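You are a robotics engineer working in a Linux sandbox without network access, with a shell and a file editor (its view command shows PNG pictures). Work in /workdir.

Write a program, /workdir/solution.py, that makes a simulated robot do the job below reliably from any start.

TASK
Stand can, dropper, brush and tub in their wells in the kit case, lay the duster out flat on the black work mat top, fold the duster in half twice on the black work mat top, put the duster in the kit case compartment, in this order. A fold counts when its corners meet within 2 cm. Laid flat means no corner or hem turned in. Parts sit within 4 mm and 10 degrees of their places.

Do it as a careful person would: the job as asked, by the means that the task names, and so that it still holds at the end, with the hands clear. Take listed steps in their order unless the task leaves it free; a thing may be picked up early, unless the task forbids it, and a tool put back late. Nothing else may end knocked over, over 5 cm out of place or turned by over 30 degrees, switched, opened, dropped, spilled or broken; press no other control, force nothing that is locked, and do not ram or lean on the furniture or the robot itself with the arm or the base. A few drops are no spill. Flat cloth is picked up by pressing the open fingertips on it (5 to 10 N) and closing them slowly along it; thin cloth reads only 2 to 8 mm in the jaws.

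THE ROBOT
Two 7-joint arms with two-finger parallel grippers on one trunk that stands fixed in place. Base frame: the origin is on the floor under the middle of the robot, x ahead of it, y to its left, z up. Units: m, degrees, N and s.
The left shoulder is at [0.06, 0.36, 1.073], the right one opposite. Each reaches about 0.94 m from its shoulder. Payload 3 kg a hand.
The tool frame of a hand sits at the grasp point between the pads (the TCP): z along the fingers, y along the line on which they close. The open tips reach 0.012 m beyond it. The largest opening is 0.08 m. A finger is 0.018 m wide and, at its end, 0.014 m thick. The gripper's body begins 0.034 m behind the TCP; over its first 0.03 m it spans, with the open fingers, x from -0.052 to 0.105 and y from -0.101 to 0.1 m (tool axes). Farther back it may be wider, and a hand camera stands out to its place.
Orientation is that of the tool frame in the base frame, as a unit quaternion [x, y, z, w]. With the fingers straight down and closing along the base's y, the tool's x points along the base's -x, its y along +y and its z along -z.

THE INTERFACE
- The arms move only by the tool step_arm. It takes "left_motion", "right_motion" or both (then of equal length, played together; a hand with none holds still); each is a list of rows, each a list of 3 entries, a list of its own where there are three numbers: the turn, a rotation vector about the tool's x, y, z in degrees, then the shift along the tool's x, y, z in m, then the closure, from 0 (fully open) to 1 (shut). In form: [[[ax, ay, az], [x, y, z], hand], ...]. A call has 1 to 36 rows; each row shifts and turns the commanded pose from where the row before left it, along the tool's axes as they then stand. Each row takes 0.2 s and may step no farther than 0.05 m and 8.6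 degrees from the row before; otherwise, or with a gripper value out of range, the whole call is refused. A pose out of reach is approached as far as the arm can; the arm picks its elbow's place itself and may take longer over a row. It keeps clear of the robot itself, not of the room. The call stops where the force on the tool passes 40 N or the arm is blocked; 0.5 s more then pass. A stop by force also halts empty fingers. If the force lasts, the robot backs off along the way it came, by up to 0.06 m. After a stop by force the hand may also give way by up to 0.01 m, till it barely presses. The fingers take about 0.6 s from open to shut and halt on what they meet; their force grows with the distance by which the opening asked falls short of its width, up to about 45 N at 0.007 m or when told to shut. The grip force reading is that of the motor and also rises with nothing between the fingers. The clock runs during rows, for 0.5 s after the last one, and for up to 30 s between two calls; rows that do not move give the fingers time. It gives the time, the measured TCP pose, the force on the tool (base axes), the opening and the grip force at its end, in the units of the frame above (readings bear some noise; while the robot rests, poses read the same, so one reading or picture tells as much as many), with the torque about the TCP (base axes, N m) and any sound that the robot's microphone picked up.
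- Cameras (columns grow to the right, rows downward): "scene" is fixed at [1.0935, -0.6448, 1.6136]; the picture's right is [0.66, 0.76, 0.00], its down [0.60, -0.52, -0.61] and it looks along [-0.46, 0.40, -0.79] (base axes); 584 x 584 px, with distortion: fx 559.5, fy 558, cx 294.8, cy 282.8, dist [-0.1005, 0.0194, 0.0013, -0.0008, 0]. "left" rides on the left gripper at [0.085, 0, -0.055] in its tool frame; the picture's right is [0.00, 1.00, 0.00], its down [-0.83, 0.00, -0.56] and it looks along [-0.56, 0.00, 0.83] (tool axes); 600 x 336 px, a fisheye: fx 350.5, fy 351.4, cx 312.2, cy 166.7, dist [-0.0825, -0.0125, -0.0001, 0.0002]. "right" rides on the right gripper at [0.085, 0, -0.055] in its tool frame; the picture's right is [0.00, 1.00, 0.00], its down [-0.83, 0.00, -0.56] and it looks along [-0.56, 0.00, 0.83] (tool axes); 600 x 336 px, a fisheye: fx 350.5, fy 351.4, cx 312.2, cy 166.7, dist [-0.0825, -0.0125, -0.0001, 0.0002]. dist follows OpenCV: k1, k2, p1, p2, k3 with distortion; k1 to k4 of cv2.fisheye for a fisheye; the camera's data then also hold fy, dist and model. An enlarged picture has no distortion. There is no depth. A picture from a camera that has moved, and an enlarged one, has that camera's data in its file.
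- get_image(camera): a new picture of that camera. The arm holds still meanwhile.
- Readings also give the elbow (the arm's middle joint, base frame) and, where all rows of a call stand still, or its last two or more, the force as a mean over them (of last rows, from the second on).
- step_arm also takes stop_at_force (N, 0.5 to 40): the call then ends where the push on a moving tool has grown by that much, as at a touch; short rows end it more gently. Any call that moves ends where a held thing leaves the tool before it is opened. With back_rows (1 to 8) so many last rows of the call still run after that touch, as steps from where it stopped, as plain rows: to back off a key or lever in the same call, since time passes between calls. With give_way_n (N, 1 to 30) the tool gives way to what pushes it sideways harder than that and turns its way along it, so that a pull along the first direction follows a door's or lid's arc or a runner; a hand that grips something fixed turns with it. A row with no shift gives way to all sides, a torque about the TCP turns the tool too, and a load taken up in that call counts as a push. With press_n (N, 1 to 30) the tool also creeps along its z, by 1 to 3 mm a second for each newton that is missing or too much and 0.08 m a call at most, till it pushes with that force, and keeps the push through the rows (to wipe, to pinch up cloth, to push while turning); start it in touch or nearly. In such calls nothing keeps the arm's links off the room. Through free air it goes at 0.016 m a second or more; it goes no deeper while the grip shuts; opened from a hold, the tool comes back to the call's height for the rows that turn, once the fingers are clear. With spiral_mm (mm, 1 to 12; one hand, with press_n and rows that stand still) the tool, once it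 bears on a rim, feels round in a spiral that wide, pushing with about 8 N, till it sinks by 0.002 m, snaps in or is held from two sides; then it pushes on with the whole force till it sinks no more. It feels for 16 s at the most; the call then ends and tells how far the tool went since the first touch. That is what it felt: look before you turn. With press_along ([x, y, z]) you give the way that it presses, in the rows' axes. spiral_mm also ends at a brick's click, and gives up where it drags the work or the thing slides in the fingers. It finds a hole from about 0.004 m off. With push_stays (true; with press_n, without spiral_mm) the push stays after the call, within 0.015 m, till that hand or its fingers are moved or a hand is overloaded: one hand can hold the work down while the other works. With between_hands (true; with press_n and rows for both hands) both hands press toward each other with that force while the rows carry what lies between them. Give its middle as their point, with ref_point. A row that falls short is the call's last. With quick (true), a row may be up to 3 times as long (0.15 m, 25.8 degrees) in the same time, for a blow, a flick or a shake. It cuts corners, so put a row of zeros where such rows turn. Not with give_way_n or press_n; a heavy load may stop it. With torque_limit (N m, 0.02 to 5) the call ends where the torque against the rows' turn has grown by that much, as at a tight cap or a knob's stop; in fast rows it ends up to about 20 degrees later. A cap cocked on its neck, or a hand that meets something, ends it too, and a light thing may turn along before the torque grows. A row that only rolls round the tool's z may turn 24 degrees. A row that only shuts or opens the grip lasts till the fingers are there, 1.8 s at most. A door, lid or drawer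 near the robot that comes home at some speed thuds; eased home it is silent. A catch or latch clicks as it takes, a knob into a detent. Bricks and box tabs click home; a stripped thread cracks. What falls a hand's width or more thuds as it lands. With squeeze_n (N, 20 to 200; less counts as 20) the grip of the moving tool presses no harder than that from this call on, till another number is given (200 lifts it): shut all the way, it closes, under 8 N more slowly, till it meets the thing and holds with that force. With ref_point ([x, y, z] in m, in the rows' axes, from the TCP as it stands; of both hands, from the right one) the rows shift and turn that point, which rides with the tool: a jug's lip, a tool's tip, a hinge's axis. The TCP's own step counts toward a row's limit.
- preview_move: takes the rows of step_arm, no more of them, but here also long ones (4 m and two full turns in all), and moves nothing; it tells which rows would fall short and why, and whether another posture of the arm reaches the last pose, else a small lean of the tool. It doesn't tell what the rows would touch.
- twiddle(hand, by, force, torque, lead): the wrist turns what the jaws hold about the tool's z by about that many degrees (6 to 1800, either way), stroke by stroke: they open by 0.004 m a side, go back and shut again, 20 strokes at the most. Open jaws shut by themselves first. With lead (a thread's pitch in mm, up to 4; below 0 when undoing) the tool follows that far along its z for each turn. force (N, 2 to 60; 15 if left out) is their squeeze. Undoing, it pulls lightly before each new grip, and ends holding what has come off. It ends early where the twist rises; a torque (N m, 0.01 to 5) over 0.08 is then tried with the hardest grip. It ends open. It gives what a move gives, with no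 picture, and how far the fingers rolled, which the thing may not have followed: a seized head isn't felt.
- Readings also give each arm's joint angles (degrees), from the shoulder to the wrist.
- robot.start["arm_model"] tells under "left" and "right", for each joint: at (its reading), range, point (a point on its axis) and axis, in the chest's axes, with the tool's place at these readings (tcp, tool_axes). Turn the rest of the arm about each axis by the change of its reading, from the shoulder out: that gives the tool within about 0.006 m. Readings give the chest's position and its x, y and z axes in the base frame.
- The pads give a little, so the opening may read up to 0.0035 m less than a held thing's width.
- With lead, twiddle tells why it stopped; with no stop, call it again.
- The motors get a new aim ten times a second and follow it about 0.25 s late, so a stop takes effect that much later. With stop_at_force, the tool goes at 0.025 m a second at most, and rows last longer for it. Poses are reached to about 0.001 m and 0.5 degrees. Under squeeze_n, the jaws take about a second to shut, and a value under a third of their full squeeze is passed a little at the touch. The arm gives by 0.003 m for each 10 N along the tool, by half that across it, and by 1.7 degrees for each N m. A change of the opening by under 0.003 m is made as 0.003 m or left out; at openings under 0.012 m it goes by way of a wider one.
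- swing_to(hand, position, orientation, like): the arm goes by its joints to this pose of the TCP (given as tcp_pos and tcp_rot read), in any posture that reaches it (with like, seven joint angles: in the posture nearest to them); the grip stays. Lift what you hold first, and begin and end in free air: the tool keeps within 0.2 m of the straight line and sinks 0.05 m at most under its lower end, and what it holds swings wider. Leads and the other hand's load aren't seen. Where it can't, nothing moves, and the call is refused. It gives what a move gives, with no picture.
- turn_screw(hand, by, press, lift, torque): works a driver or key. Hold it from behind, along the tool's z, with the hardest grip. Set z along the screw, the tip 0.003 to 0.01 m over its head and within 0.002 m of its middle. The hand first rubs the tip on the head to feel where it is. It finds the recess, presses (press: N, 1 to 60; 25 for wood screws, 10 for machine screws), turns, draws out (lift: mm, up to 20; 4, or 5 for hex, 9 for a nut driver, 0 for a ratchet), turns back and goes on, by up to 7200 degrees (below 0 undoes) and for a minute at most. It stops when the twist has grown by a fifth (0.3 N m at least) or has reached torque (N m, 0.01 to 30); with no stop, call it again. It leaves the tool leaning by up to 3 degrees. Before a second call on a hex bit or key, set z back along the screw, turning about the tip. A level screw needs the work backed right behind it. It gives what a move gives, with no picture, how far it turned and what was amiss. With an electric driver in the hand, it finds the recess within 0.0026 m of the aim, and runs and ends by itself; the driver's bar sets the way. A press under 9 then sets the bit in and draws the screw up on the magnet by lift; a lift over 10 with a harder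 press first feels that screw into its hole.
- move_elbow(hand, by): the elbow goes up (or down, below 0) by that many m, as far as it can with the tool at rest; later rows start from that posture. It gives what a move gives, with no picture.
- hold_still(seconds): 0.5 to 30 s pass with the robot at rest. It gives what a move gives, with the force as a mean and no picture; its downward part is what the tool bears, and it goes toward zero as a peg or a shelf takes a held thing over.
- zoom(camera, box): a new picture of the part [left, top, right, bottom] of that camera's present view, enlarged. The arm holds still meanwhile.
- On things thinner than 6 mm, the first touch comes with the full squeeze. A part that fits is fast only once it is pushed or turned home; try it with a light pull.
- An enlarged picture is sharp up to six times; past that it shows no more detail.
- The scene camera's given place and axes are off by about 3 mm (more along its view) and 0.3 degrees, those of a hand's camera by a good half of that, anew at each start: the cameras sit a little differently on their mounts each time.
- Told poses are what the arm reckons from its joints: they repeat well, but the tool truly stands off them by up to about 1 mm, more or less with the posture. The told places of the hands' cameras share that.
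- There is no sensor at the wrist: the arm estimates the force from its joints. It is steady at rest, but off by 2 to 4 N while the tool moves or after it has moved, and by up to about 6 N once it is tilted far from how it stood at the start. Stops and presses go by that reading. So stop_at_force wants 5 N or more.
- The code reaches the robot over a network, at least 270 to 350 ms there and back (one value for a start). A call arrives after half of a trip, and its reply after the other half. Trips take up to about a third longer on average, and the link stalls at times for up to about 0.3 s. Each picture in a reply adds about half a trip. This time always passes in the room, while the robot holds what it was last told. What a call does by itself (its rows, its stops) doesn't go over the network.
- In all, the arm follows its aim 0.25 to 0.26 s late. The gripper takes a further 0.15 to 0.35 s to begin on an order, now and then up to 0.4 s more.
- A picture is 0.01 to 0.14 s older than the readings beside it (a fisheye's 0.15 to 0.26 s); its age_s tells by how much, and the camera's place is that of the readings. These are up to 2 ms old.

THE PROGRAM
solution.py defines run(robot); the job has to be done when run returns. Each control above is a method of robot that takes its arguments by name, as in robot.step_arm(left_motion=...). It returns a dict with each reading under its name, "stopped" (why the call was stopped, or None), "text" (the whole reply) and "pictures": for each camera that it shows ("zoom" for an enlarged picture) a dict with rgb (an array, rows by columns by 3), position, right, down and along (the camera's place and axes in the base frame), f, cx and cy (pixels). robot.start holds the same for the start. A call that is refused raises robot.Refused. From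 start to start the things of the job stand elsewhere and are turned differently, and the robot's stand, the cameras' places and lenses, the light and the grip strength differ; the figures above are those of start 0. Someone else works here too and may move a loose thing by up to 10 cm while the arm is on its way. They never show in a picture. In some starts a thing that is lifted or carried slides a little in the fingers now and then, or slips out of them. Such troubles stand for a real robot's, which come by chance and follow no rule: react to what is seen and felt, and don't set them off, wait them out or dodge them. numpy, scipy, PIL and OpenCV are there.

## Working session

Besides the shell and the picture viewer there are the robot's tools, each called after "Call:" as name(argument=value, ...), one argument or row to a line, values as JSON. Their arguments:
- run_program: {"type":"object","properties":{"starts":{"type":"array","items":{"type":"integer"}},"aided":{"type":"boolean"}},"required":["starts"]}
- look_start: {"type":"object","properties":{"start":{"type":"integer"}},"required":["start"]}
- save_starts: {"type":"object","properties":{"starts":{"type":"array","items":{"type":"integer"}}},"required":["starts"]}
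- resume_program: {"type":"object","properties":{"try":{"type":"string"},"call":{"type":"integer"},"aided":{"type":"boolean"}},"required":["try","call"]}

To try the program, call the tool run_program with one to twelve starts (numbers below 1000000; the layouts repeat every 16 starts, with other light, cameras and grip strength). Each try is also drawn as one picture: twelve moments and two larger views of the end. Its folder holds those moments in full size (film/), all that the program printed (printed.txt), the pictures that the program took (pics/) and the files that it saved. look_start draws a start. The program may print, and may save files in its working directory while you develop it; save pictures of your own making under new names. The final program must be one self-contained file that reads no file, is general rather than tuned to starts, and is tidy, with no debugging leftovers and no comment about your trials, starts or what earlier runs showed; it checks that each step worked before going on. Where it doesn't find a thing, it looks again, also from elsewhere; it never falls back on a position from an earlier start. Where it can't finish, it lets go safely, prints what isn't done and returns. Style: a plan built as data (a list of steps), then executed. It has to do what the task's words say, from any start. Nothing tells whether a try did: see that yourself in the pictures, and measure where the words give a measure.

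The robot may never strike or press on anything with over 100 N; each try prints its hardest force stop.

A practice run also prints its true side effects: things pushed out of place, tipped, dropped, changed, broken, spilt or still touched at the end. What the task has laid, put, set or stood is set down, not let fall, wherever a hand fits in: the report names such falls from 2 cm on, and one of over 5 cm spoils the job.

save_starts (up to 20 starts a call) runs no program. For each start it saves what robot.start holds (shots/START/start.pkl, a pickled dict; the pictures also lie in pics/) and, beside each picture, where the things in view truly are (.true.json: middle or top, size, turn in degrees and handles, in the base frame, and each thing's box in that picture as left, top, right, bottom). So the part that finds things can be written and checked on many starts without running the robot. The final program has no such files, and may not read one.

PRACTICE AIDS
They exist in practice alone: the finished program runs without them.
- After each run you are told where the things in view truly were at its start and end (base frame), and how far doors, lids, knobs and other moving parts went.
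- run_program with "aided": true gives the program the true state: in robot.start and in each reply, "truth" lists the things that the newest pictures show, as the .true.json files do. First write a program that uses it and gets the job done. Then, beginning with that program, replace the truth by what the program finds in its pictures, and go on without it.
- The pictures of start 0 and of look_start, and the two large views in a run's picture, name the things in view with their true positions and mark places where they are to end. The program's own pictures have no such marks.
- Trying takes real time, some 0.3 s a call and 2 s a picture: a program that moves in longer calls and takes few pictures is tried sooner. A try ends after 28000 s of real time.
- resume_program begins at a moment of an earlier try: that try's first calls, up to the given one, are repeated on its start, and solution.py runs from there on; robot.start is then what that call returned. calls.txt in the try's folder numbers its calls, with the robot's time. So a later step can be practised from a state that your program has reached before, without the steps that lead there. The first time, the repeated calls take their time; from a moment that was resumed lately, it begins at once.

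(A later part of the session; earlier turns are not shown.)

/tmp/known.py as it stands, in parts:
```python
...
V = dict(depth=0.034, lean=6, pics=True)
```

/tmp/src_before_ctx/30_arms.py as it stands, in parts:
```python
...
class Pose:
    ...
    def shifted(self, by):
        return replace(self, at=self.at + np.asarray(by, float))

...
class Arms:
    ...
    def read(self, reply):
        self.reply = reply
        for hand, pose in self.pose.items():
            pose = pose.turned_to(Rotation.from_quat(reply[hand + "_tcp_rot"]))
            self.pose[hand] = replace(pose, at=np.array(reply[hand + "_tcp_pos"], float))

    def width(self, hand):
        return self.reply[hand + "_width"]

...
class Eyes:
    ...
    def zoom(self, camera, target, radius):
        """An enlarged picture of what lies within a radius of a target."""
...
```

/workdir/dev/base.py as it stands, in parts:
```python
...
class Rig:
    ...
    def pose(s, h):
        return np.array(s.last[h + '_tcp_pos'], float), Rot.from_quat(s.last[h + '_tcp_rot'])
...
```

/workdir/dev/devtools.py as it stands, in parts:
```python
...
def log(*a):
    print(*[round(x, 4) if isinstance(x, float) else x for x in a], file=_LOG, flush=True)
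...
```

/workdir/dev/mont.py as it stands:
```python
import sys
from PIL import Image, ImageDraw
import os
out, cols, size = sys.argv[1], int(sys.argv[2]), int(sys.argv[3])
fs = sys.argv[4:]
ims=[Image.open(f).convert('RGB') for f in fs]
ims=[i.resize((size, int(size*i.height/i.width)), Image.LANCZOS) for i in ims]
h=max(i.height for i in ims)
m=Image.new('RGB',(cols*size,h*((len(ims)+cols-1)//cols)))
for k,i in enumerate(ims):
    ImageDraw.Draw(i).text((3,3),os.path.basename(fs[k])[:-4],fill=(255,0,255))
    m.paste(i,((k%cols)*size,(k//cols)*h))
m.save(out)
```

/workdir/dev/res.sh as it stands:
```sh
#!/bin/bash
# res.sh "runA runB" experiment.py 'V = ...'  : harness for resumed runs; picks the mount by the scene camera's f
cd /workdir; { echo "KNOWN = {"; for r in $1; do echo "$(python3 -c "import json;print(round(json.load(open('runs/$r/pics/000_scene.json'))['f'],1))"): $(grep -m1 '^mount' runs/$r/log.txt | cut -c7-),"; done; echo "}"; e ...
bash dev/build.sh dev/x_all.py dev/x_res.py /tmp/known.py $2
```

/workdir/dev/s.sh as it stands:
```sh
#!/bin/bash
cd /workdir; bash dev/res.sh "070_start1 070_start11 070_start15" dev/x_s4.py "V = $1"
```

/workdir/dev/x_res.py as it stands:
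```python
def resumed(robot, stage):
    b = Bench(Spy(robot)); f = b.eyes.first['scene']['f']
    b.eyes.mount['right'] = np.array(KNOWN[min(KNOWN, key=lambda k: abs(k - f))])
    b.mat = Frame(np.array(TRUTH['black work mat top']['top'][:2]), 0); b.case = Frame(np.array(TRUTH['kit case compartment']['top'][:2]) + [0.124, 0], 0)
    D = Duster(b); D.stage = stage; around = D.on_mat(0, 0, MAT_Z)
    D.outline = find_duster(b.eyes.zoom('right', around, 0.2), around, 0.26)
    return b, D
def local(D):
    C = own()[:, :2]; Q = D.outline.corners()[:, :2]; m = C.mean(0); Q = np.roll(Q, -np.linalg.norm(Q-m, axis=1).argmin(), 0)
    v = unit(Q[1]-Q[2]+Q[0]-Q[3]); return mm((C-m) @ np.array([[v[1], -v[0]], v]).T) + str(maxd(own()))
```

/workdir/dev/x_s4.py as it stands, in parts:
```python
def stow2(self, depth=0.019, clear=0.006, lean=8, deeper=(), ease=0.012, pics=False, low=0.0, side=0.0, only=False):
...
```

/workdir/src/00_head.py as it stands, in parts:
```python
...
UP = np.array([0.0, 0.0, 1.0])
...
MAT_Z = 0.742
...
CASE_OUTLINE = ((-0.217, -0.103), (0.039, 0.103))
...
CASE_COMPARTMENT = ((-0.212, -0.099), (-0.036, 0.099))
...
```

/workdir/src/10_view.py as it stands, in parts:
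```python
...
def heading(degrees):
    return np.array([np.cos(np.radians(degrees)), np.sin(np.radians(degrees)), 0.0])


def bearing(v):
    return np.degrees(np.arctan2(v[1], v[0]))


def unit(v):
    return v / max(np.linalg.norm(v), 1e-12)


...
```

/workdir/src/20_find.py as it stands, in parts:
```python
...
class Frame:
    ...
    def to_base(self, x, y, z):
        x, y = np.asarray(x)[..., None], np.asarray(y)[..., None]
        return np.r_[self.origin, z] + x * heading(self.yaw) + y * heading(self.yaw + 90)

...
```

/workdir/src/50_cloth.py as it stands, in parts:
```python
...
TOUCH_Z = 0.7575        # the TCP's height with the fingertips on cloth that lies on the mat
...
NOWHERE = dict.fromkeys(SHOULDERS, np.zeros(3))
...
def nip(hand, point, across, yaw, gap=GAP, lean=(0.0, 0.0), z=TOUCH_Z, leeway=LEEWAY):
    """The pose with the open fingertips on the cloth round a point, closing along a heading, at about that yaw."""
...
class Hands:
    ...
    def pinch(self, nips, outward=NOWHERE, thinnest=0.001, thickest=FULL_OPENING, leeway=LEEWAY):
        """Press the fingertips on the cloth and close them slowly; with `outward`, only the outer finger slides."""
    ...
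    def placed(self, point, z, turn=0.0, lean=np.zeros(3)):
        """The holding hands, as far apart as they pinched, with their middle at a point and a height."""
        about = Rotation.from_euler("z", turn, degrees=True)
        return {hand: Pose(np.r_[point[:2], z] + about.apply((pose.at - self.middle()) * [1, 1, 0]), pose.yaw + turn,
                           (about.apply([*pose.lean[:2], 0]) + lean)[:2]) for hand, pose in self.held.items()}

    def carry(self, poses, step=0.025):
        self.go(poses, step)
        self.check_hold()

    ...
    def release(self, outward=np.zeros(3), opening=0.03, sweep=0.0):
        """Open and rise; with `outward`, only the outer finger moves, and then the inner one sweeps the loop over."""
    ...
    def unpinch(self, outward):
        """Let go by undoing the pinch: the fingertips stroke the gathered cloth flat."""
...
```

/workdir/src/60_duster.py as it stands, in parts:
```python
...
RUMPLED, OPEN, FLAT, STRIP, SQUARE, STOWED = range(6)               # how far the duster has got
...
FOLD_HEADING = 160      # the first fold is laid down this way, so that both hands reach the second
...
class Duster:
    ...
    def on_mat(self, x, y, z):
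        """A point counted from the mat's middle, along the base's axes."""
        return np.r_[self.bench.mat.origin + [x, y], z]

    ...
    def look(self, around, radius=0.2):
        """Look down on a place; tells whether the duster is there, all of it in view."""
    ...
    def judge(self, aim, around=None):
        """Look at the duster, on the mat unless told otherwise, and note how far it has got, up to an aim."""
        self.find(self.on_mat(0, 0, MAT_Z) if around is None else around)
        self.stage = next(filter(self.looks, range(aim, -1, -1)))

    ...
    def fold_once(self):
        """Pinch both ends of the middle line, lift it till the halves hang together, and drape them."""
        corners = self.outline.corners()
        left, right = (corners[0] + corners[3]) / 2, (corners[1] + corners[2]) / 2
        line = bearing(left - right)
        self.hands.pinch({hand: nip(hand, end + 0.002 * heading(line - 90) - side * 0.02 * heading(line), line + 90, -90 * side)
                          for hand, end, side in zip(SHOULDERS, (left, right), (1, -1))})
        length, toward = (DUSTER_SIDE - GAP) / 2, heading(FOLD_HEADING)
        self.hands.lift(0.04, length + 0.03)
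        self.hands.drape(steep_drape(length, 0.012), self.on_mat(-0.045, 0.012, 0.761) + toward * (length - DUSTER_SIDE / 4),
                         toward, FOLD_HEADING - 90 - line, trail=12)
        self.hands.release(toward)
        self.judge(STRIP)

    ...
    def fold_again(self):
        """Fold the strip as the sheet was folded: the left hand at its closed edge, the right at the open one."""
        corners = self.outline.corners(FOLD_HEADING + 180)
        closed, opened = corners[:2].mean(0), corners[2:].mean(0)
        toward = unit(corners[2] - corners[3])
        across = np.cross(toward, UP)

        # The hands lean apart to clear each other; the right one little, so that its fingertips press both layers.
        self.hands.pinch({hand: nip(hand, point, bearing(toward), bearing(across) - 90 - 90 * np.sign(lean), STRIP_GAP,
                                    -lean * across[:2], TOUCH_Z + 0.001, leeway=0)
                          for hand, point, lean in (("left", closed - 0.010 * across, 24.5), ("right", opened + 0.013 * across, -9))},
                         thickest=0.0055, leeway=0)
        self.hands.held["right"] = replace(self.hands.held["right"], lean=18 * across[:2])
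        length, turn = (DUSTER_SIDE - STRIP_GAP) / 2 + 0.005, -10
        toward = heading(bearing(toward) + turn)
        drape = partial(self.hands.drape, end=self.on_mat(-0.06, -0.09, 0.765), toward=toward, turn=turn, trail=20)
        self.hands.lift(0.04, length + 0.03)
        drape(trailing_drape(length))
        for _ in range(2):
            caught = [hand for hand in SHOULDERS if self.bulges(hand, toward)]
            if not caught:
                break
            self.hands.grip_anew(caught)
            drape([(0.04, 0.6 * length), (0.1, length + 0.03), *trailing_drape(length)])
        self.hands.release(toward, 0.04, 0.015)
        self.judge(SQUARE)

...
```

View /tmp/m.png

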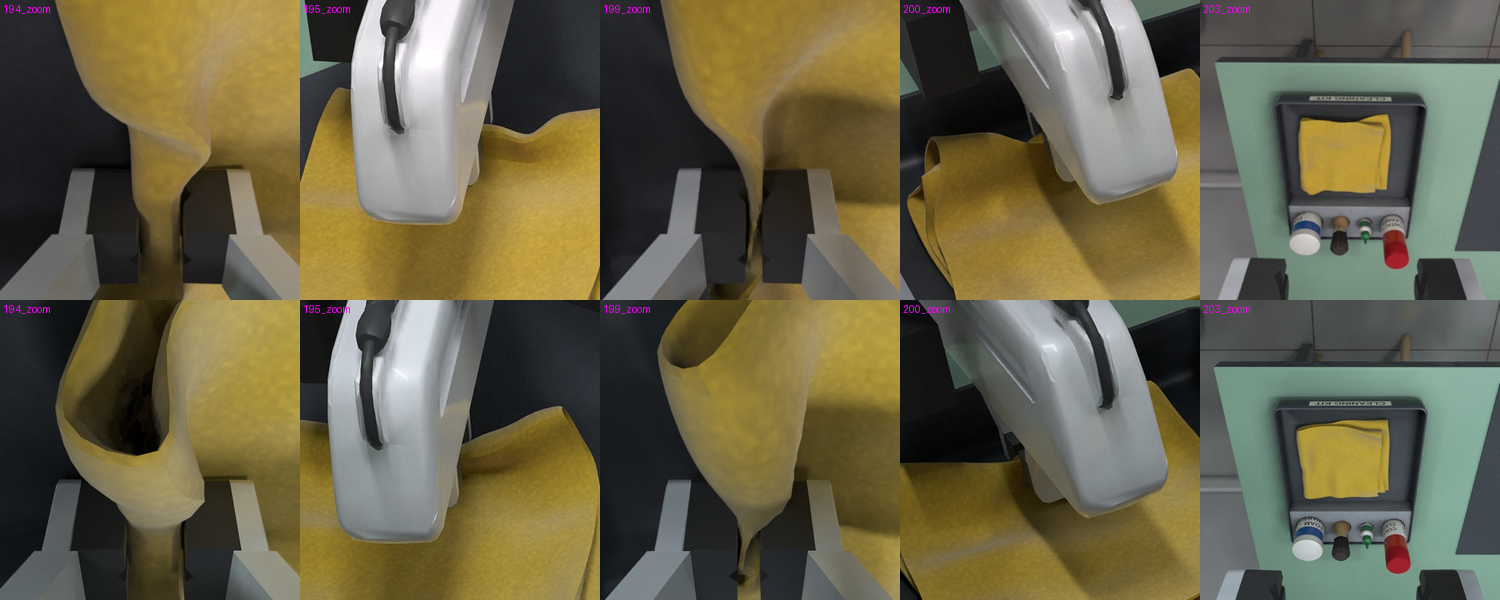

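```bash
cd /workdir; cat dev/x_s1.py | head -30; cat >> dev/x_s4.py <<'E'
def stow3(self, inset=0.012, gap=0.026, lean=0, yaw=60, pics=False, thickest=0.08, stations=None, undo=True, dz=0.002):
    case, rim, middle, H, A = self.bench.case, self.outline.rim, self.outline.middle, self.hands, self.arms
    corners = self.outline.corners(FOLD_HEADING - 90)
    out, along = heading(bearing(corners[0] - corners[1]) + 90), heading(case.yaw - 90)
    edge = middle + out * ((rim - middle) @ out)[np.abs(np.cross(rim - middle, out)[:, 2]) < 0.012].max()
    x, wall = np.mean(CASE_COMPARTMENT, 0)[0] + 0.004, CASE_OUTLINE[1][1]
    def show():
        print(f"w{A.width('right')*1e3:.1f}/g{A.reply['right_gripper_force']:.0f}/z{A.pose['right'].at[2]*1e3:.1f}", end=' ')
        if pics: self.eyes.look('right'); self.eyes.zoom('scene', A.pose['right'].at, 0.11)
    H.pinch({"right": nip("right", edge - inset * out, bearing(out) + 90, yaw, gap, -lean * out[:2], TOUCH_Z + dz)}, thickest=thickest); show()
    turn = (bearing(along) - bearing(out) + 180) % 360 - 180
    stations = stations or ((0.11, 0.785, 0), (0.07, 0.815, -8), (0.035, 0.835, -12), (-0.02, 0.835, -12), (-0.08, 0.815, -8), (-0.125, 0.785, 0), (-0.158, 0.765, 8))
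    way = [H.placed(H.middle() + 0.02 * out, 0.775)] + [H.placed(case.to_base(x, wall + y, 0), z, turn, lean * along) for y, z, lean in stations]
    H.carry(way[:4], step=0.011); show(); H.carry(way[4:], step=0.011); show()
    if undo: H.nips['right'] = H.nips['right'].shifted(0.002 * UP); H.unpinch(NOWHERE)
    else: H.release(opening=gap)
    self.judge(STOWED, case.to_base(x, 0, MAT_Z))
def run(robot):
    b, D = resumed(robot, SQUARE); a = local(D)
    (stow3 if V.pop('along', 0) else stow2)(D, **V); print(a, local(D), D.stage, round(D.outline.share, 3))
E
bash dev/s.sh "dict(along=1, pics=True, yaw=60)"; python3 - <<'E'
import numpy as np
print('tool x (camera side) points to heading yaw+180; out ~ 235, so yaw 55 puts the camera ahead, yaw -125 behind')
E
```

```text
def stow(self, gap=0.036, lap=-0.005, lean=8, mode='sled', edge_at=-90, along_at=-90, step=0.014, z=0.80, trail=0, slide=1):
    case, rim, middle, H = self.bench.case, self.outline.rim, self.outline.middle, self.hands
    corners = self.outline.corners(FOLD_HEADING + edge_at)
    out, along = heading(bearing(corners[0] - corners[1]) + 90), heading(case.yaw - 90)
    edge = middle + out * ((rim - middle) @ out)[np.abs(np.cross(rim - middle, out)[:, 2]) < 0.012].max()
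    H.pinch({"right": nip("right", edge - (lap + gap/2) * out, bearing(out), -30 if edge_at == -90 else -120, gap, -lean * out[:2], TOUCH_Z + 0.002)}, {"right": out*slide})
    w = self.arms.width('right'); self.eyes.look('right'); log('   pinched', own())
    turn = (bearing(along) - bearing(out) + 180) % 360 - 180
    x, wall = np.mean(CASE_COMPARTMENT, 0)[0] + 0.008, CASE_OUTLINE[1][1]
    if mode == 'sled':
        stations = ((0.09, 0.78), (0.04, z-0.005), (0, z), (-0.08, z-0.005), (-0.125, 0.778), (-0.158, 0.765))
        def rel():
            self.eyes.look('right'); C = own(); v = -heading(self.arms.pose['right'].yaw - 90); d = C - C.mean(0); return mm(d @ np.array([[v[1], -v[0], 0], v]).T)
        T = [rel()]
        for k, at in enumerate([H.placed(H.middle() + 0.02 * out, 0.775)] + [H.placed(case.to_base(x, wall + y, 0), z_, turn, (lean-trail) * along) for y, z_ in stations]):
            H.carry([at], step=step)
            if k in (1, 3, 4, 5): T.append(rel()); self.eyes.zoom('scene', self.arms.pose['right'].at + [0, 0.05, -0.02], 0.13)
        print(*T)
    else:
        H.carry([H.placed(H.middle() + 0.01 * out, 0.78), H.placed(H.middle() - 0.04 * out, 0.85), H.placed(H.middle() - 0.05 * out, 0.915, turn, lean*along)], step=0.02)
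        stations = ((0.02, 0.915), (0, 0.90), (-0.035, 0.868), (-0.06, 0.845), (-0.11, 0.805), (-0.15, 0.772), (-0.158, 0.765))
        way = [H.placed(case.to_base(x, wall + y, 0), z_, turn, (lean-trail) * along) for y, z_ in stations]
        H.carry(way[:1]); self.eyes.zoom('scene', self.arms.pose['right'].at - 0.06*UP, 0.15); log('   hang', own()); H.carry(way[1:], step=step)
    self.eyes.look('right'); C = own(); held = mm(C[:, :2]-C[:, :2].mean(0))
    H.release(opening=0.022)
    self.judge(STOWED, case.to_base(x, 0, MAT_Z)); print('w', round(w*1e3, 1), 'held', held)
def run(robot):
    b, D = resumed(robot, SQUARE); a = local(D)
    stow(D, **V); print(V, a, local(D), D.stage, round(D.outline.share, 3))
tool x (camera side) points to heading yaw+180; out ~ 235, so yaw 55 puts the camera ahead, yaw -125 behind
```

Call:
resume_program(
  try="070_start1",
  call=148,
  aided=true,
)

```text
start 1: the program crashed; ended at 337 s after 7 calls; force stops 0; side effects: ck duster is still touched; picture: runs/075_start1/film.png
truly, at the start (base frame, m): spray can middle [0.773, -0.356, 0.794], turned -177.0 degrees; oil dropper middle [0.687, -0.364, 0.777], turned 154.0 degrees; dusting brush middle [0.614, -0.33, 0.786], turned 77.0 degrees; swab tub middle [0.942, -0.356, 0.779], turned -161.0 degrees; duster middle [0.738, 0.13, 0.756], its own corners [[0.653, 0.221, 0.746], [0.634, 0.039, 0.745], [0.844, 0.04, 0.745], [0.845, 0.221, 0.745]], 54% lying open; black work mat top top [0.78, -0.145, 0.742], turned -90.0 degrees; kit case compartment top [0.725, -0.517, 0.744], turned -90.0 degrees; rag dish middle [0.74, 0.13, 0.751], turned -90.0 degrees; new battery middle [0.67, 0.288, 0.771], turned -82.0 degrees; kit case middle [0.76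, -0.517, 0.757], turned -90.0 degrees; thick lens middle [0.768, 0.36, 0.85], turned -90.0 degrees
truly, at the end (base frame, m): spray can middle [0.851, -0.447, 0.798], turned -177.0 degrees; dusting brush middle [0.849, -0.533, 0.789], turned 118.0 degrees; swab tub middle [0.85, -0.588, 0.783], turned -120.0 degrees; duster middle [0.723, -0.215, 0.746], its own corners [[0.817, -0.196, 0.744], [0.804, -0.201, 0.743], [0.807, -0.193, 0.744], [0.809, -0.187, 0.745]], 26% lying open; black work mat top top [0.78, -0.145, 0.742], turned -90.0 degrees; kit case compartment top [0.725, -0.518, 0.744], turned -90.0 degrees; kit case middle [0.76, -0.518, 0.757], turned -90.0 degrees; new battery middle [0.67, 0.288, 0.771], turned -82.0 degrees; thick lens middle [0.768, 0.36, 0.85], turned -90.0 degrees; reflector cup middle [0.768, 0.36, 0.833], turned -90.0 degrees; lantern head middle [0.768, 0.36, 0.825], turned -90.0 degrees; light puck middle [0.768, 0.36, 0.826], turned -90.0 degrees; rag dish middle [0.74, 0.13, 0.751], turned -90.0 degrees; lantern body middle [0.768, 0.36, 0.769], turned -90.0 degrees
Traceback (most recent call last):
  File "solution.py", line 1826, in run
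    (stow3 if V.pop('along', 0) else stow2)(D, **V); print(a, local(D), D.stage, round(D.outline.share, 3))
    ~~~~~~~~~~~~~~~~~~~~~~~~~~~~~~~~~~~~~~~^^^^^^^^
  File "solution.py", line 1816, in stow3
    H.pinch({"right": nip("right", edge - inset * out, bearing(out) + 90, yaw, gap, -lean * out[:2], TOUCH_Z + dz)}, thickest=thickest); show()
    ~~~~~~~^^^^^^^^^^^^^^^^^^^^^^^^^^^^^^^^^^^^^^^^^^^^^^^^^^^^^^^^^^^^^^^^^^^^^^^^^^^^^^^^^^^^^^^^^^^^^^^^^^^^^^^^^^^^^^^^^^^^^^^^^^^^
  File "solution.py", line 1729, in pinch
    try: _pinch(self, nips, *a, **k)
         ~~~~~~^^^^^^^^^^^^^^^^^^^^^
  File "solution.py", line 1276, in pinch
    raise Trouble(f"the {hand} hand has pinched {1000 * arms.width(hand):.1f} mm of cloth")
<run_path>.Trouble: the right hand has pinched 0.0 mm of cloth
```

```bash
cd /workdir; bash dev/s.sh "dict(along=1, pics=True, yaw=60, gap=0.05, inset=0.010)"
```

```text
(no output)
```

Call:
resume_program(
  try="070_start1",
  call=148,
  aided=true,
)

```text
start 1: the program ran to its end; ended at 358 s after 20 calls; force stops 0; side effects: none; picture: runs/076_start1/film.png
truly, at the start (base frame, m): spray can middle [0.773, -0.356, 0.794], turned -177.0 degrees; oil dropper middle [0.687, -0.364, 0.777], turned 154.0 degrees; dusting brush middle [0.614, -0.33, 0.786], turned 77.0 degrees; swab tub middle [0.942, -0.356, 0.779], turned -161.0 degrees; duster middle [0.738, 0.13, 0.756], its own corners [[0.653, 0.221, 0.746], [0.634, 0.039, 0.745], [0.844, 0.04, 0.745], [0.845, 0.221, 0.745]], 54% lying open; black work mat top top [0.78, -0.145, 0.742], turned -90.0 degrees; kit case compartment top [0.725, -0.517, 0.744], turned -90.0 degrees; rag dish middle [0.74, 0.13, 0.751], turned -90.0 degrees; new battery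 middle [0.67, 0.288, 0.771], turned -82.0 degrees; kit case middle [0.76, -0.517, 0.757], turned -90.0 degrees; thick lens middle [0.768, 0.36, 0.85], turned -90.0 degrees
truly, at the end (base frame, m): spray can middle [0.851, -0.447, 0.798], turned -177.0 degrees; oil dropper middle [0.851, -0.492, 0.781], turned 136.0 degrees; dusting brush middle [0.849, -0.534, 0.789], turned 118.0 degrees; swab tub middle [0.851, -0.587, 0.783], turned -124.0 degrees; duster middle [0.714, -0.521, 0.752], its own corners [[0.773, -0.45, 0.747], [0.705, -0.487, 0.745], [0.749, -0.452, 0.745], [0.762, -0.443, 0.75]], 25% lying open; black work mat top top [0.78, -0.145, 0.742], turned -90.0 degrees; kit case compartment top [0.725, -0.518, 0.744], turned -90.0 degrees; new battery middle [0.67, 0.288, 0.771], turned -82.0 degrees; thick lens middle [0.768, 0.36, 0.85], turned -90.0 degrees; reflector cup middle [0.768, 0.36, 0.833], turned -90.0 degrees; lantern head middle [0.768, 0.36, 0.825], turned -90.0 degrees; light puck middle [0.768, 0.36, 0.826], turned -90.0 degrees; rag dish middle [0.74, 0.13, 0.751], turned -90.0 degrees; lantern body middle [0.768, 0.36, 0.769], turned -90.0 degrees
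w3.7/g39/z758.2 w3.4/g39/z832.0 w3.4/g39/z764.6 [[6,2],[-1,-7],[-2,0],[-4,5]]13 [[27,3],[-47,-21],[3,6],[17,12]]77 5 0.24
```

```bash
cd /workdir; python3 dev/mont.py /tmp/m.png 4 380 $(ls runs/076*/pics/*.png | tail -7); grep "^#" runs/076*/log.txt | cut -c1-200
```

```text
#1 zoom camera=right,box=[183, 20, 451, 288]
#2 t=326.3 real=8 r13   | r [0.692,-0.2598,0.7812] F[0.1,1.3,-0.9] w0.0487 g0.2 J[-11,43,21,104,-24,37,-32]
#3 t=328.2 real=12 r4,stop_at_force=7 STOP row 4 (right hand): touch  | r [0.6945,-0.2596,0.7645] F[-0.2,1.5,-0.7] w0.0487 g0.0 J[-10,45,20,103,-24,35,-31]
#4 t=334.0 real=27 r16,press_n=7,press_along=[0.00353863762449369, 0.0018632826361740787, 0.9999920030788148]   | r [0.6945,-0.2591,0.7582] F[-1.1,-0.6,7.4] w0.0037 g38.8 J[-10,46,19,103,-25,35,-31]
#5 get_image camera=right
#6 zoom camera=scene,box=[178, 209, 284, 316]
#7 t=339.4 real=42 r18   | r [0.7277,-0.3805,0.832] F[-0.6,2.0,-1.3] w0.0034 g39.2 J[-35,46,36,98,-18,45,-85]
#8 get_image camera=right
#9 zoom camera=scene,box=[137, 155, 240, 259]
#10 t=345.1 real=61 r20   | r [0.7296,-0.5726,0.7646] F[-0.1,1.6,1.4] w0.0034 g38.7 J[-32,53,18,88,-33,43,-86]
#11 get_image camera=right
#12 zoom camera=scene,box=[118, 141, 206, 229]
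#13 t=347.0 real=69 r1   | r [0.7301,-0.5725,0.7625] F[-1.5,2.6,3.4] w0.0034 g39.2 J[-32,53,18,88,-33,42,-86]
#14 t=351.6 real=81 r14,press_n=6,press_along=[-0.13403841269142755, 0.004518081325463801, 0.990965837385073]   | r [0.7309,-0.5727,0.7609] F[2.1,2.1,5.0] w0.053 g0.1 J[-32,54,18,87,-33,42,-86]
#15 t=353.1 real=84 r3   | r [0.7304,-0.5721,0.8569] F[0.1,1.7,-1.1] w0.0534 g0.0 J[-34,43,21,91,-29,50,-89]
#16 t=357.1 real=87 l16,r16   | l [0.5196,0.2496,1.0406] F[0.6,1.1,-2.0] w0.0401 g0.0 J[4,-11,9,136,2,55,-78] | r [0.5391,-0.517,1.1278] F[2.3,0.8,0.3] w0.0404 g0.1 J[-38,-10,19,121,4,69,-21]
#17 zoom camera=right,box=[177, 18, 447, 288]
```

View /tmp/m.png

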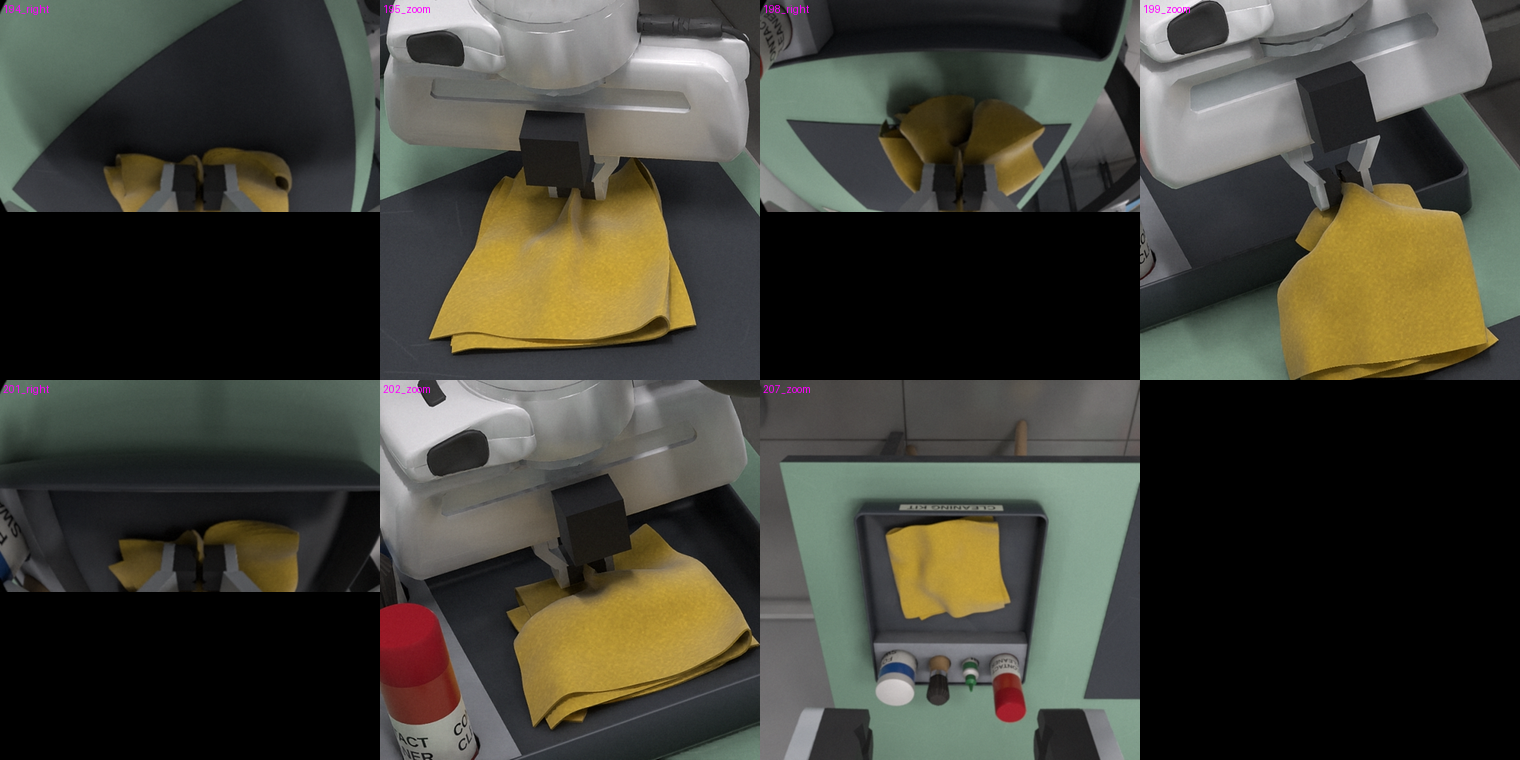

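```bash
cd /workdir; cat > dev/t_f6.py <<'E'
"""corner offsets (across: + toward the open edge; along: + trailing) of strip, square and stowed square, relative to their mean"""
import sys,json,numpy as np,glob
def frame(r):
    C=np.array(r['C'])[:,:2]; Q=np.array(r['Q'])[:,:2]; m=C.mean(0); Q=np.roll(Q,-np.linalg.norm(Q-m,axis=1).argmin(),0)
    v=Q[1]-Q[2]+Q[0]-Q[3]; v/=np.linalg.norm(v); return (C-m)@np.array([[v[1],-v[0]],v]).T*1e3
def md(X): return max(np.linalg.norm(p-q) for p in X for q in X)
f=lambda X:' '.join(f"{v:3.0f}" for v in X)
S=[];E=[]
for run in sys.argv[1:]:
  for d in sorted(glob.glob(f'/workdir/runs/{run}')):
    L=open(d+'/log.txt').read().splitlines(); R=[json.loads(l[4:]) for l in L if l.startswith('REC')]
    s=[r for r in R if r.get('aim')==3 and r['got']==3]; q=[r for r in R if r.get('aim')==4 and r['got']==4]; e=[r for r in R if r.get('aim')==5]
    if not (s and q): continue
    C=np.array(s[-1]['C']); h=np.radians(160); F=np.array([[-np.cos(h),-np.sin(h),0],[np.cos(h-np.pi/2),np.sin(h-np.pi/2),0]]).T*1e3
    a=frame(q[0]); t=f"{d.split('/')[-1]:12} f1 {f((C[3]-C[0])@F)} {f((C[2]-C[1])@F)} | {f(a[:,0])} / {f(a[:,1])} ={md(a):3.0f}"; S.append(a)
    if e: b=frame(e[-1]); t+=f" | {f(b[:,0])} / {f(b[:,1])} ={md(b):3.0f}"; E.append(b)
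    print(t, *[w for w in open(d+'/printed.txt').read().split() if w[0]=='w' and w[1:2].isdigit()])
for X in (S,E):
    if X: X=np.median(X,0); print('median', f(X[:,0]), '/', f(X[:,1]))
E
python3 dev/t_f6.py '070_*'; python3 dev/t_f6.py '068_*'
```

```text
070_start1   f1   6   1   2  -0 |  -4  -2  -1   6 /   5   0  -7   2 = 13 |  -6  -2   0   7 /  10   2  -6  -6 = 21 w59.2/58.6 w4.7/3.8 w2.0 w2.2
070_start11  f1   4   6   4   6 |  -1  -9   2   8 /   4   5 -10   1 = 18 |  -2  -9   2   9 /   7   7  -8  -6 = 22 w3.5/4.1 w2.3 w2.0
070_start14  f1   6   2   2   1 |  -0  -7   2   5 /   3   2  -7   3 = 12 |  -0  -6  -0   7 /   3  -2  -5   3 = 14 w3.8/4.5 w4.0
070_start15  f1   6   0   2  -0 |  -4  -5   3   6 /   5   0  -6   0 = 13 |  -7  -9  -1  16 /  11   5   2 -19 = 38 w60.8/58.5 w3.4/4.0 w3.2
070_start4   f1   7   1   1   3 |  -2  -6   1   7 /   6   1  -6  -1 = 14 |  -2  -6   0   8 /   6  -1  -5   0 = 13 w3.8/4.1 w4.3
070_start5   f1   9   1   3   1 |  -3  -6   3   6 /   4   1  -7   2 = 12 |  -5  -5   2   7 /   4  -2  -4   1 = 12 w3.7/4.1 w4.9
070_start6   f1   7   1   2   1 |  -2  -4   1   5 /   2  -0  -7   5 = 12 |  -2  -4  -0   6 /   3  -2  -3   3 = 12 w3.3/3.9 w3.9
070_start7   f1   6   2   2   2 |  -8  -1   3   6 /  14  -6 -10   2 = 26 |  -6  -3   0   8 /  12  -2  -2  -8 = 24 w3.8/4.0 w6.6
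070_start8   f1   7   2   2   2 |  -0  -6   2   5 /   2   1  -7   4 = 11 |  -0  -6   0   6 /   3  -1  -4   2 = 12 w3.5/4.3 w3.5
median  -2  -6   2   6 /   4   1  -7   2
median  -2  -6   0   7 /   6  -1  -4   0
068_start1   f1   6   2   4   1 |  -1  -8   2   7 /   4   2  -8   2 = 15 |  -0  -8   1   8 /   4  -1  -5   2 = 16 w3.4/4.9 w4.0
068_start10  f1   8   2   1   0 | -10   2   1   8 /  11  -3 -11   2 = 24 | -12   3   3   7 /   9  -5  -6   2 = 21 w3.6/4.2 w4.6
068_start12  f1   4   0   1   3 |   0  -5   1   4 /   5   2  -7   0 = 12 |   1  -5  -1   4 /   3  -0  -4   1 =  9 w3.9/4.5 w4.5
068_start14  f1   5   3   2   2 |  -3  -7   6   3 /  -1  11  -9  -1 = 24 |  -3  -7   6   3 /  -4  15  -8  -3 = 26 w3.2/3.6 w3.4 w2.0 w2.2 w2.0
068_start2   f1   7   2   1   3 |  -1  -6   1   6 /   4   1  -6   2 = 12 |  -0  -5  -1   7 /   3  -1  -3   2 = 12 w3.9/5.0 w4.1
068_start3   f1   8   2   2   2 |  -2  -5   2   5 /   4   1  -7   2 = 11 |  -1  -5   1   6 /   4  -2  -5   3 = 12 w3.8/4.8 w4.5
068_start4   f1   7   1   2   2 | -17   8   9   0 /  12  -5 -10   3 = 34 | -21   8  11   2 /  11  -3  -9   1 = 37 w3.6/4.3 w2.2 w2.2 w2.2 w2.4
068_start5   f1   9   1   3   1 | -12  -0   4   8 /  16  -5 -12   1 = 32 | -10  -1   3   8 /  11  -5  -6   0 = 22 w3.7/4.1 w4.6
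068_start6   f1   6   3   4  -1 | -13  -2   6   8 /  16  -5 -12   2 = 33 | -11  -2   3   9 /  11  -5  -5  -0 = 23 w3.6/3.9 w4.5
068_start7   f1   5   4   3   3 |  -5 -11   7   9 /  10   5 -12  -2 = 25 |  -6 -12   5  14 /  11   9 -10 -10 = 32 w3.8/3.6 w2.0 w2.0 w2.0 w2.0
068_start8   f1   6   1   2   1 |  -5  -2   3   4 /   6  -0  -8   2 = 16 |  -6  -2   3   5 /   5  -3  -5   3 = 14 w3.5/3.7 w3.5 w3.5 w3.5 w3.5
068_start9   f1   8   2   4   3 |   2 -12  -0  11 /   2   0  -6   3 = 23 |  -1 -11  -0  13 /   6   5  -4  -8 = 27 w3.4/5.0 w2.2 w2.3 w2.2 w2.2
median  -4  -5   3   6 /   6   1  -8   2
median  -4  -5   3   7 /   6  -2  -5   1
```

```bash
cd /workdir; python3 - <<'E'
p='src/60_duster.py'; s=open(p).read()
s=s.replace('''        self.hands.pinch({hand: nip(hand, end + 0.002 * heading(line - 90) - side * 0.02 * heading(line), line + 90, -90 * side)
''','''        beyond = 0.007 * heading(line - 90)     # the lower half is left to peep out, for the next pinch to catch
        self.hands.pinch({hand: nip(hand, end + beyond - side * 0.02 * heading(line), line + 90, -90 * side)
''')
s=s.replace('''        closed, opened = corners[:2].mean(0), corners[2:].mean(0)
        toward = unit(corners[2] - corners[3])
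''','''        toward = unit(corners[2] - corners[3])
        closed, opened = corners.reshape(2, 2, 3).mean(1) - 0.003 * toward
''')
s=s.replace("opened + 0.013 * across, -9","opened + 0.011 * across, -9")
open(p,'w').write(s)
E
cat >> dev/x_s4.py <<'E'
def run(robot):
    b, D = resumed(robot, SQUARE); a = local(D); H = D.hands
    if isinstance(V, list):
        for v in V:
            try: stow2(D, only=True, **v)
            except Trouble as e: print(e)
            H.unpinch(H.outward); D.look(D.on_mat(0, 0, MAT_Z)); print(v, local(D))
        return
    stow2(D, **V); print(a, local(D), D.stage, round(D.outline.share, 3))
E
bash dev/s.sh "[dict(side=0.02), dict(side=-0.02), dict(lean=14), dict(lean=3), dict(depth=0.027)]"
```

```text
(no output)
```

Call:
resume_program(
  try="070_start1",
  call=148,
  aided=true,
)

```text
start 1: the program ran to its end; ended at 410 s after 44 calls; force stops 0; side effects: none; picture: runs/077_start1/film.png
truly, at the start (base frame, m): spray can middle [0.773, -0.356, 0.794], turned -177.0 degrees; oil dropper middle [0.687, -0.364, 0.777], turned 154.0 degrees; dusting brush middle [0.614, -0.33, 0.786], turned 77.0 degrees; swab tub middle [0.942, -0.356, 0.779], turned -161.0 degrees; duster middle [0.738, 0.13, 0.756], its own corners [[0.653, 0.221, 0.746], [0.634, 0.039, 0.745], [0.844, 0.04, 0.745], [0.845, 0.221, 0.745]], 54% lying open; black work mat top top [0.78, -0.145, 0.742], turned -90.0 degrees; kit case compartment top [0.725, -0.517, 0.744], turned -90.0 degrees; rag dish middle [0.74, 0.13, 0.751], turned -90.0 degrees; new battery middle [0.67, 0.288, 0.771], turned -82.0 degrees; kit case middle [0.76, -0.517, 0.757], turned -90.0 degrees; thick lens middle [0.768, 0.36, 0.85],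 turned -90.0 degrees
truly, at the end (base frame, m): spray can middle [0.851, -0.447, 0.798], turned -177.0 degrees; oil dropper middle [0.851, -0.492, 0.781], turned 136.0 degrees; dusting brush middle [0.849, -0.533, 0.789], turned 118.0 degrees; swab tub middle [0.85, -0.588, 0.783], turned -120.0 degrees; duster middle [0.788, -0.143, 0.747], its own corners [[0.878, -0.172, 0.743], [0.871, -0.13, 0.743], [0.875, -0.123, 0.745], [0.876, -0.118, 0.746]], 29% lying open; black work mat top top [0.78, -0.145, 0.742], turned -90.0 degrees; kit case compartment top [0.725, -0.518, 0.744], turned -90.0 degrees; new battery middle [0.67, 0.288, 0.771], turned -82.0 degrees; thick lens middle [0.768, 0.36, 0.85], turned -90.0 degrees; reflector cup middle [0.768, 0.36, 0.833], turned -90.0 degrees; lantern head middle [0.768, 0.36, 0.825], turned -90.0 degrees; light puck middle [0.768, 0.36, 0.826], turned -90.0 degrees; rag dish middle [0.74, 0.13, 0.751], turned -90.0 degrees; lantern body middle [0.768, 0.36, 0.769], turned -90.0 degrees
w2.0/g39/z756.8 {'side': 0.02} [[6,0],[0,-7],[-2,1],[-4,6]]14
w2.2/g19/z756.8 {'side': -0.02} [[23,-31],[-6,4],[-7,11],[-9,16]]57
w1.9/g39/z757.6 {'lean': 14} [[23,-32],[-7,4],[-7,12],[-9,16]]58
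w2.2/g20/z757.0 {'lean': 3} [[23,-30],[-7,3],[-7,12],[-9,15]]55
w2.2/g36/z756.6 {'depth': 0.027} [[23,-28],[-7,3],[-7,11],[-9,15]]54
```

```bash
cd /workdir; python3 - <<'E'
import glob,cv2,numpy as np
P=sorted(glob.glob('/workdir/runs/077*/pics/*zoom.png'))[-6:]
ims=[cv2.imread(p) for p in P]; print(ims[0].shape)
h=ims[0].shape[0]
ims=[cv2.resize(i[int(h*.12):int(h*.88),int(h*.12):int(h*.88)],(500,500)) for i in ims]
cv2.imwrite('/tmp/m.png',np.vstack([np.hstack(ims[:3]),np.hstack(ims[3:])]))
E
```

```text
(600, 600, 3)
```

View /tmp/m.png

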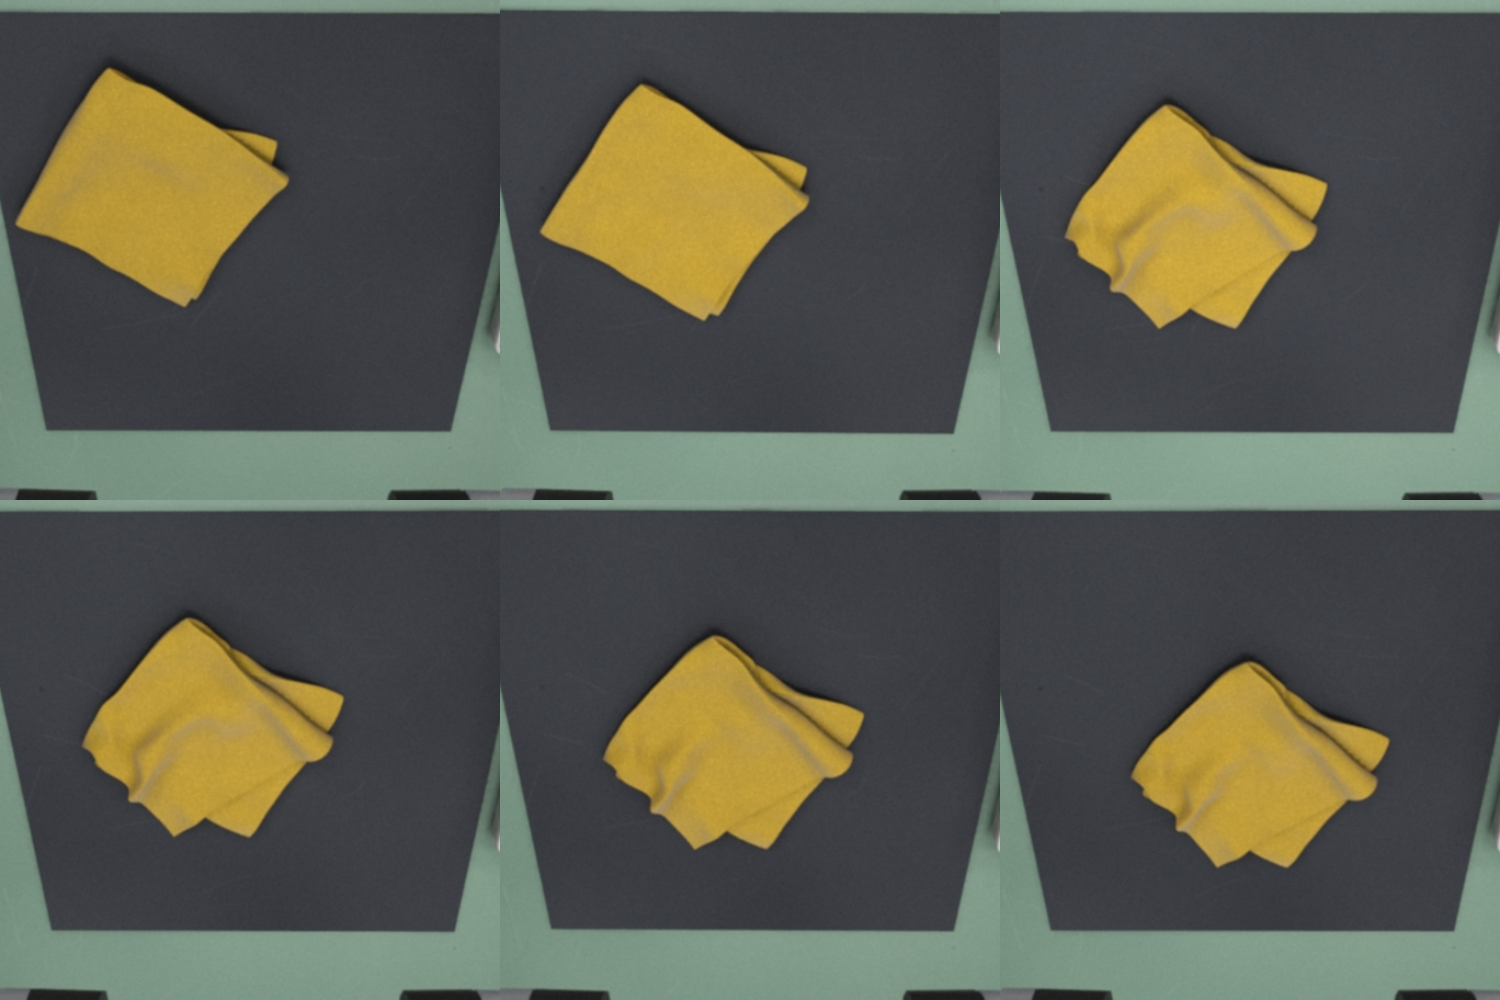

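```bash
cd /workdir; bash dev/s.sh "dict(lean=3, depth=0.020, pics=True)"
```

```text
(no output)
```

Call:
resume_program(
  try="070_start1",
  call=148,
  aided=true,
)

```text
start 1: the program ran to its end; ended at 352 s after 17 calls; force stops 0; side effects: none; picture: runs/078_start1/film.png
truly, at the start (base frame, m): spray can middle [0.773, -0.356, 0.794], turned -177.0 degrees; oil dropper middle [0.687, -0.364, 0.777], turned 154.0 degrees; dusting brush middle [0.614, -0.33, 0.786], turned 77.0 degrees; swab tub middle [0.942, -0.356, 0.779], turned -161.0 degrees; duster middle [0.738, 0.13, 0.756], its own corners [[0.653, 0.221, 0.746], [0.634, 0.039, 0.745], [0.844, 0.04, 0.745], [0.845, 0.221, 0.745]], 54% lying open; black work mat top top [0.78, -0.145, 0.742], turned -90.0 degrees; kit case compartment top [0.725, -0.517, 0.744], turned -90.0 degrees; rag dish middle [0.74, 0.13, 0.751], turned -90.0 degrees; new battery middle [0.67, 0.288, 0.771], turned -82.0 degrees; kit case middle [0.76, -0.517, 0.757], turned -90.0 degrees; thick lens middle [0.768, 0.36, 0.85], turned -90.0 degrees
truly, at the end (base frame, m): spray can middle [0.851, -0.447, 0.798], turned -177.0 degrees; oil dropper middle [0.851, -0.492, 0.781], turned 136.0 degrees; dusting brush middle [0.849, -0.533, 0.789], turned 118.0 degrees; swab tub middle [0.85, -0.588, 0.783], turned -120.0 degrees; duster middle [0.728, -0.512, 0.749], its own corners [[0.796, -0.45, 0.745], [0.787, -0.451, 0.745], [0.785, -0.443, 0.747], [0.779, -0.435, 0.749]], 27% lying open; black work mat top top [0.78, -0.145, 0.742], turned -90.0 degrees; kit case compartment top [0.725, -0.518, 0.744], turned -90.0 degrees; new battery middle [0.67, 0.288, 0.771], turned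 -82.0 degrees; thick lens middle [0.768, 0.36, 0.85], turned -90.0 degrees; reflector cup middle [0.768, 0.36, 0.833], turned -90.0 degrees; lantern head middle [0.768, 0.36, 0.825], turned -90.0 degrees; light puck middle [0.768, 0.36, 0.826], turned -90.0 degrees; rag dish middle [0.74, 0.13, 0.751], turned -90.0 degrees; lantern body middle [0.768, 0.36, 0.769], turned -90.0 degrees
w2.0/g39/z757.7 w1.9/g39/z765.0 [[6,2],[-1,-7],[-2,0],[-4,5]]13 [[9,-6],[-1,-6],[-2,2],[-6,11]]23 5 0.263
```

Call:
resume_program(
  try="070_start15",
  call=148,
  aided=true,
)

```text
start 15: the program ran to its end; ended at 364 s after 17 calls; force stops 0; side effects: none; picture: runs/079_start15/film.png
truly, at the start (base frame, m): spray can middle [0.836, -0.36, 0.794], turned -116.0 degrees; oil dropper middle [0.583, -0.36, 0.777], turned -171.0 degrees; dusting brush middle [0.677, -0.369, 0.785], turned 157.0 degrees; swab tub middle [0.757, -0.357, 0.779], turned -82.0 degrees; duster middle [0.677, 0.149, 0.756], its own corners [[0.595, 0.242, 0.746], [0.57, 0.06, 0.745], [0.78, 0.056, 0.745], [0.787, 0.236, 0.745]], 54% lying open; black work mat top top [0.73, -0.145, 0.742], turned -90.0 degrees; kit case compartment top [0.675, -0.517, 0.744], turned -90.0 degrees; rag dish middle [0.679, 0.148, 0.751], turned -92.0 degrees; new battery middle [0.62, 0.288, 0.771], turned -82.0 degrees; thick lens middle [0.718, 0.36, 0.85], turned -90.0 degrees; reflector cup middle [0.718, 0.36, 0.833], turned -90.0 degrees; lantern head middle [0.718, 0.36, 0.825], turned -90.0 degrees; kit case middle [0.71, -0.517, 0.757], turned -90.0 degrees; lantern body middle [0.718, 0.36, 0.769], turned -90.0 degrees; scrap tray middle [0.862, 0.26, 0.755], turned -90.0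 degrees
truly, at the end (base frame, m): spray can middle [0.801, -0.446, 0.798], turned -115.0 degrees; oil dropper middle [0.8, -0.491, 0.781], turned -110.0 degrees; dusting brush middle [0.801, -0.532, 0.789], turned -173.0 degrees; swab tub middle [0.802, -0.585, 0.783], turned -23.0 degrees; duster middle [0.685, -0.521, 0.749], its own corners [[0.765, -0.474, 0.745], [0.743, -0.454, 0.745], [0.735, -0.453, 0.747], [0.737, -0.447, 0.748]], 29% lying open; black work mat top top [0.73, -0.145, 0.742], turned -90.0 degrees; kit case compartment top [0.676, -0.518, 0.744], turned -90.0 degrees; new battery middle [0.62, 0.288, 0.771], turned -82.0 degrees; thick lens middle [0.718, 0.36, 0.85], turned -90.0 degrees; reflector cup middle [0.718, 0.36, 0.833], turned -90.0 degrees; lantern head middle [0.718, 0.36, 0.825], turned -90.0 degrees; rag dish middle [0.679, 0.148, 0.751], turned -92.0 degrees; lantern body middle [0.718, 0.36, 0.769], turned -90.0 degrees; scrap tray middle [0.862, 0.26, 0.755], turned -90.0 degrees
w3.5/g31/z758.2 w3.4/g31/z763.8 [[6,0],[3,-6],[-5,0],[-4,5]]14 [[18,-20],[-2,3],[-9,5],[-7,11]]39 4 0.275
```

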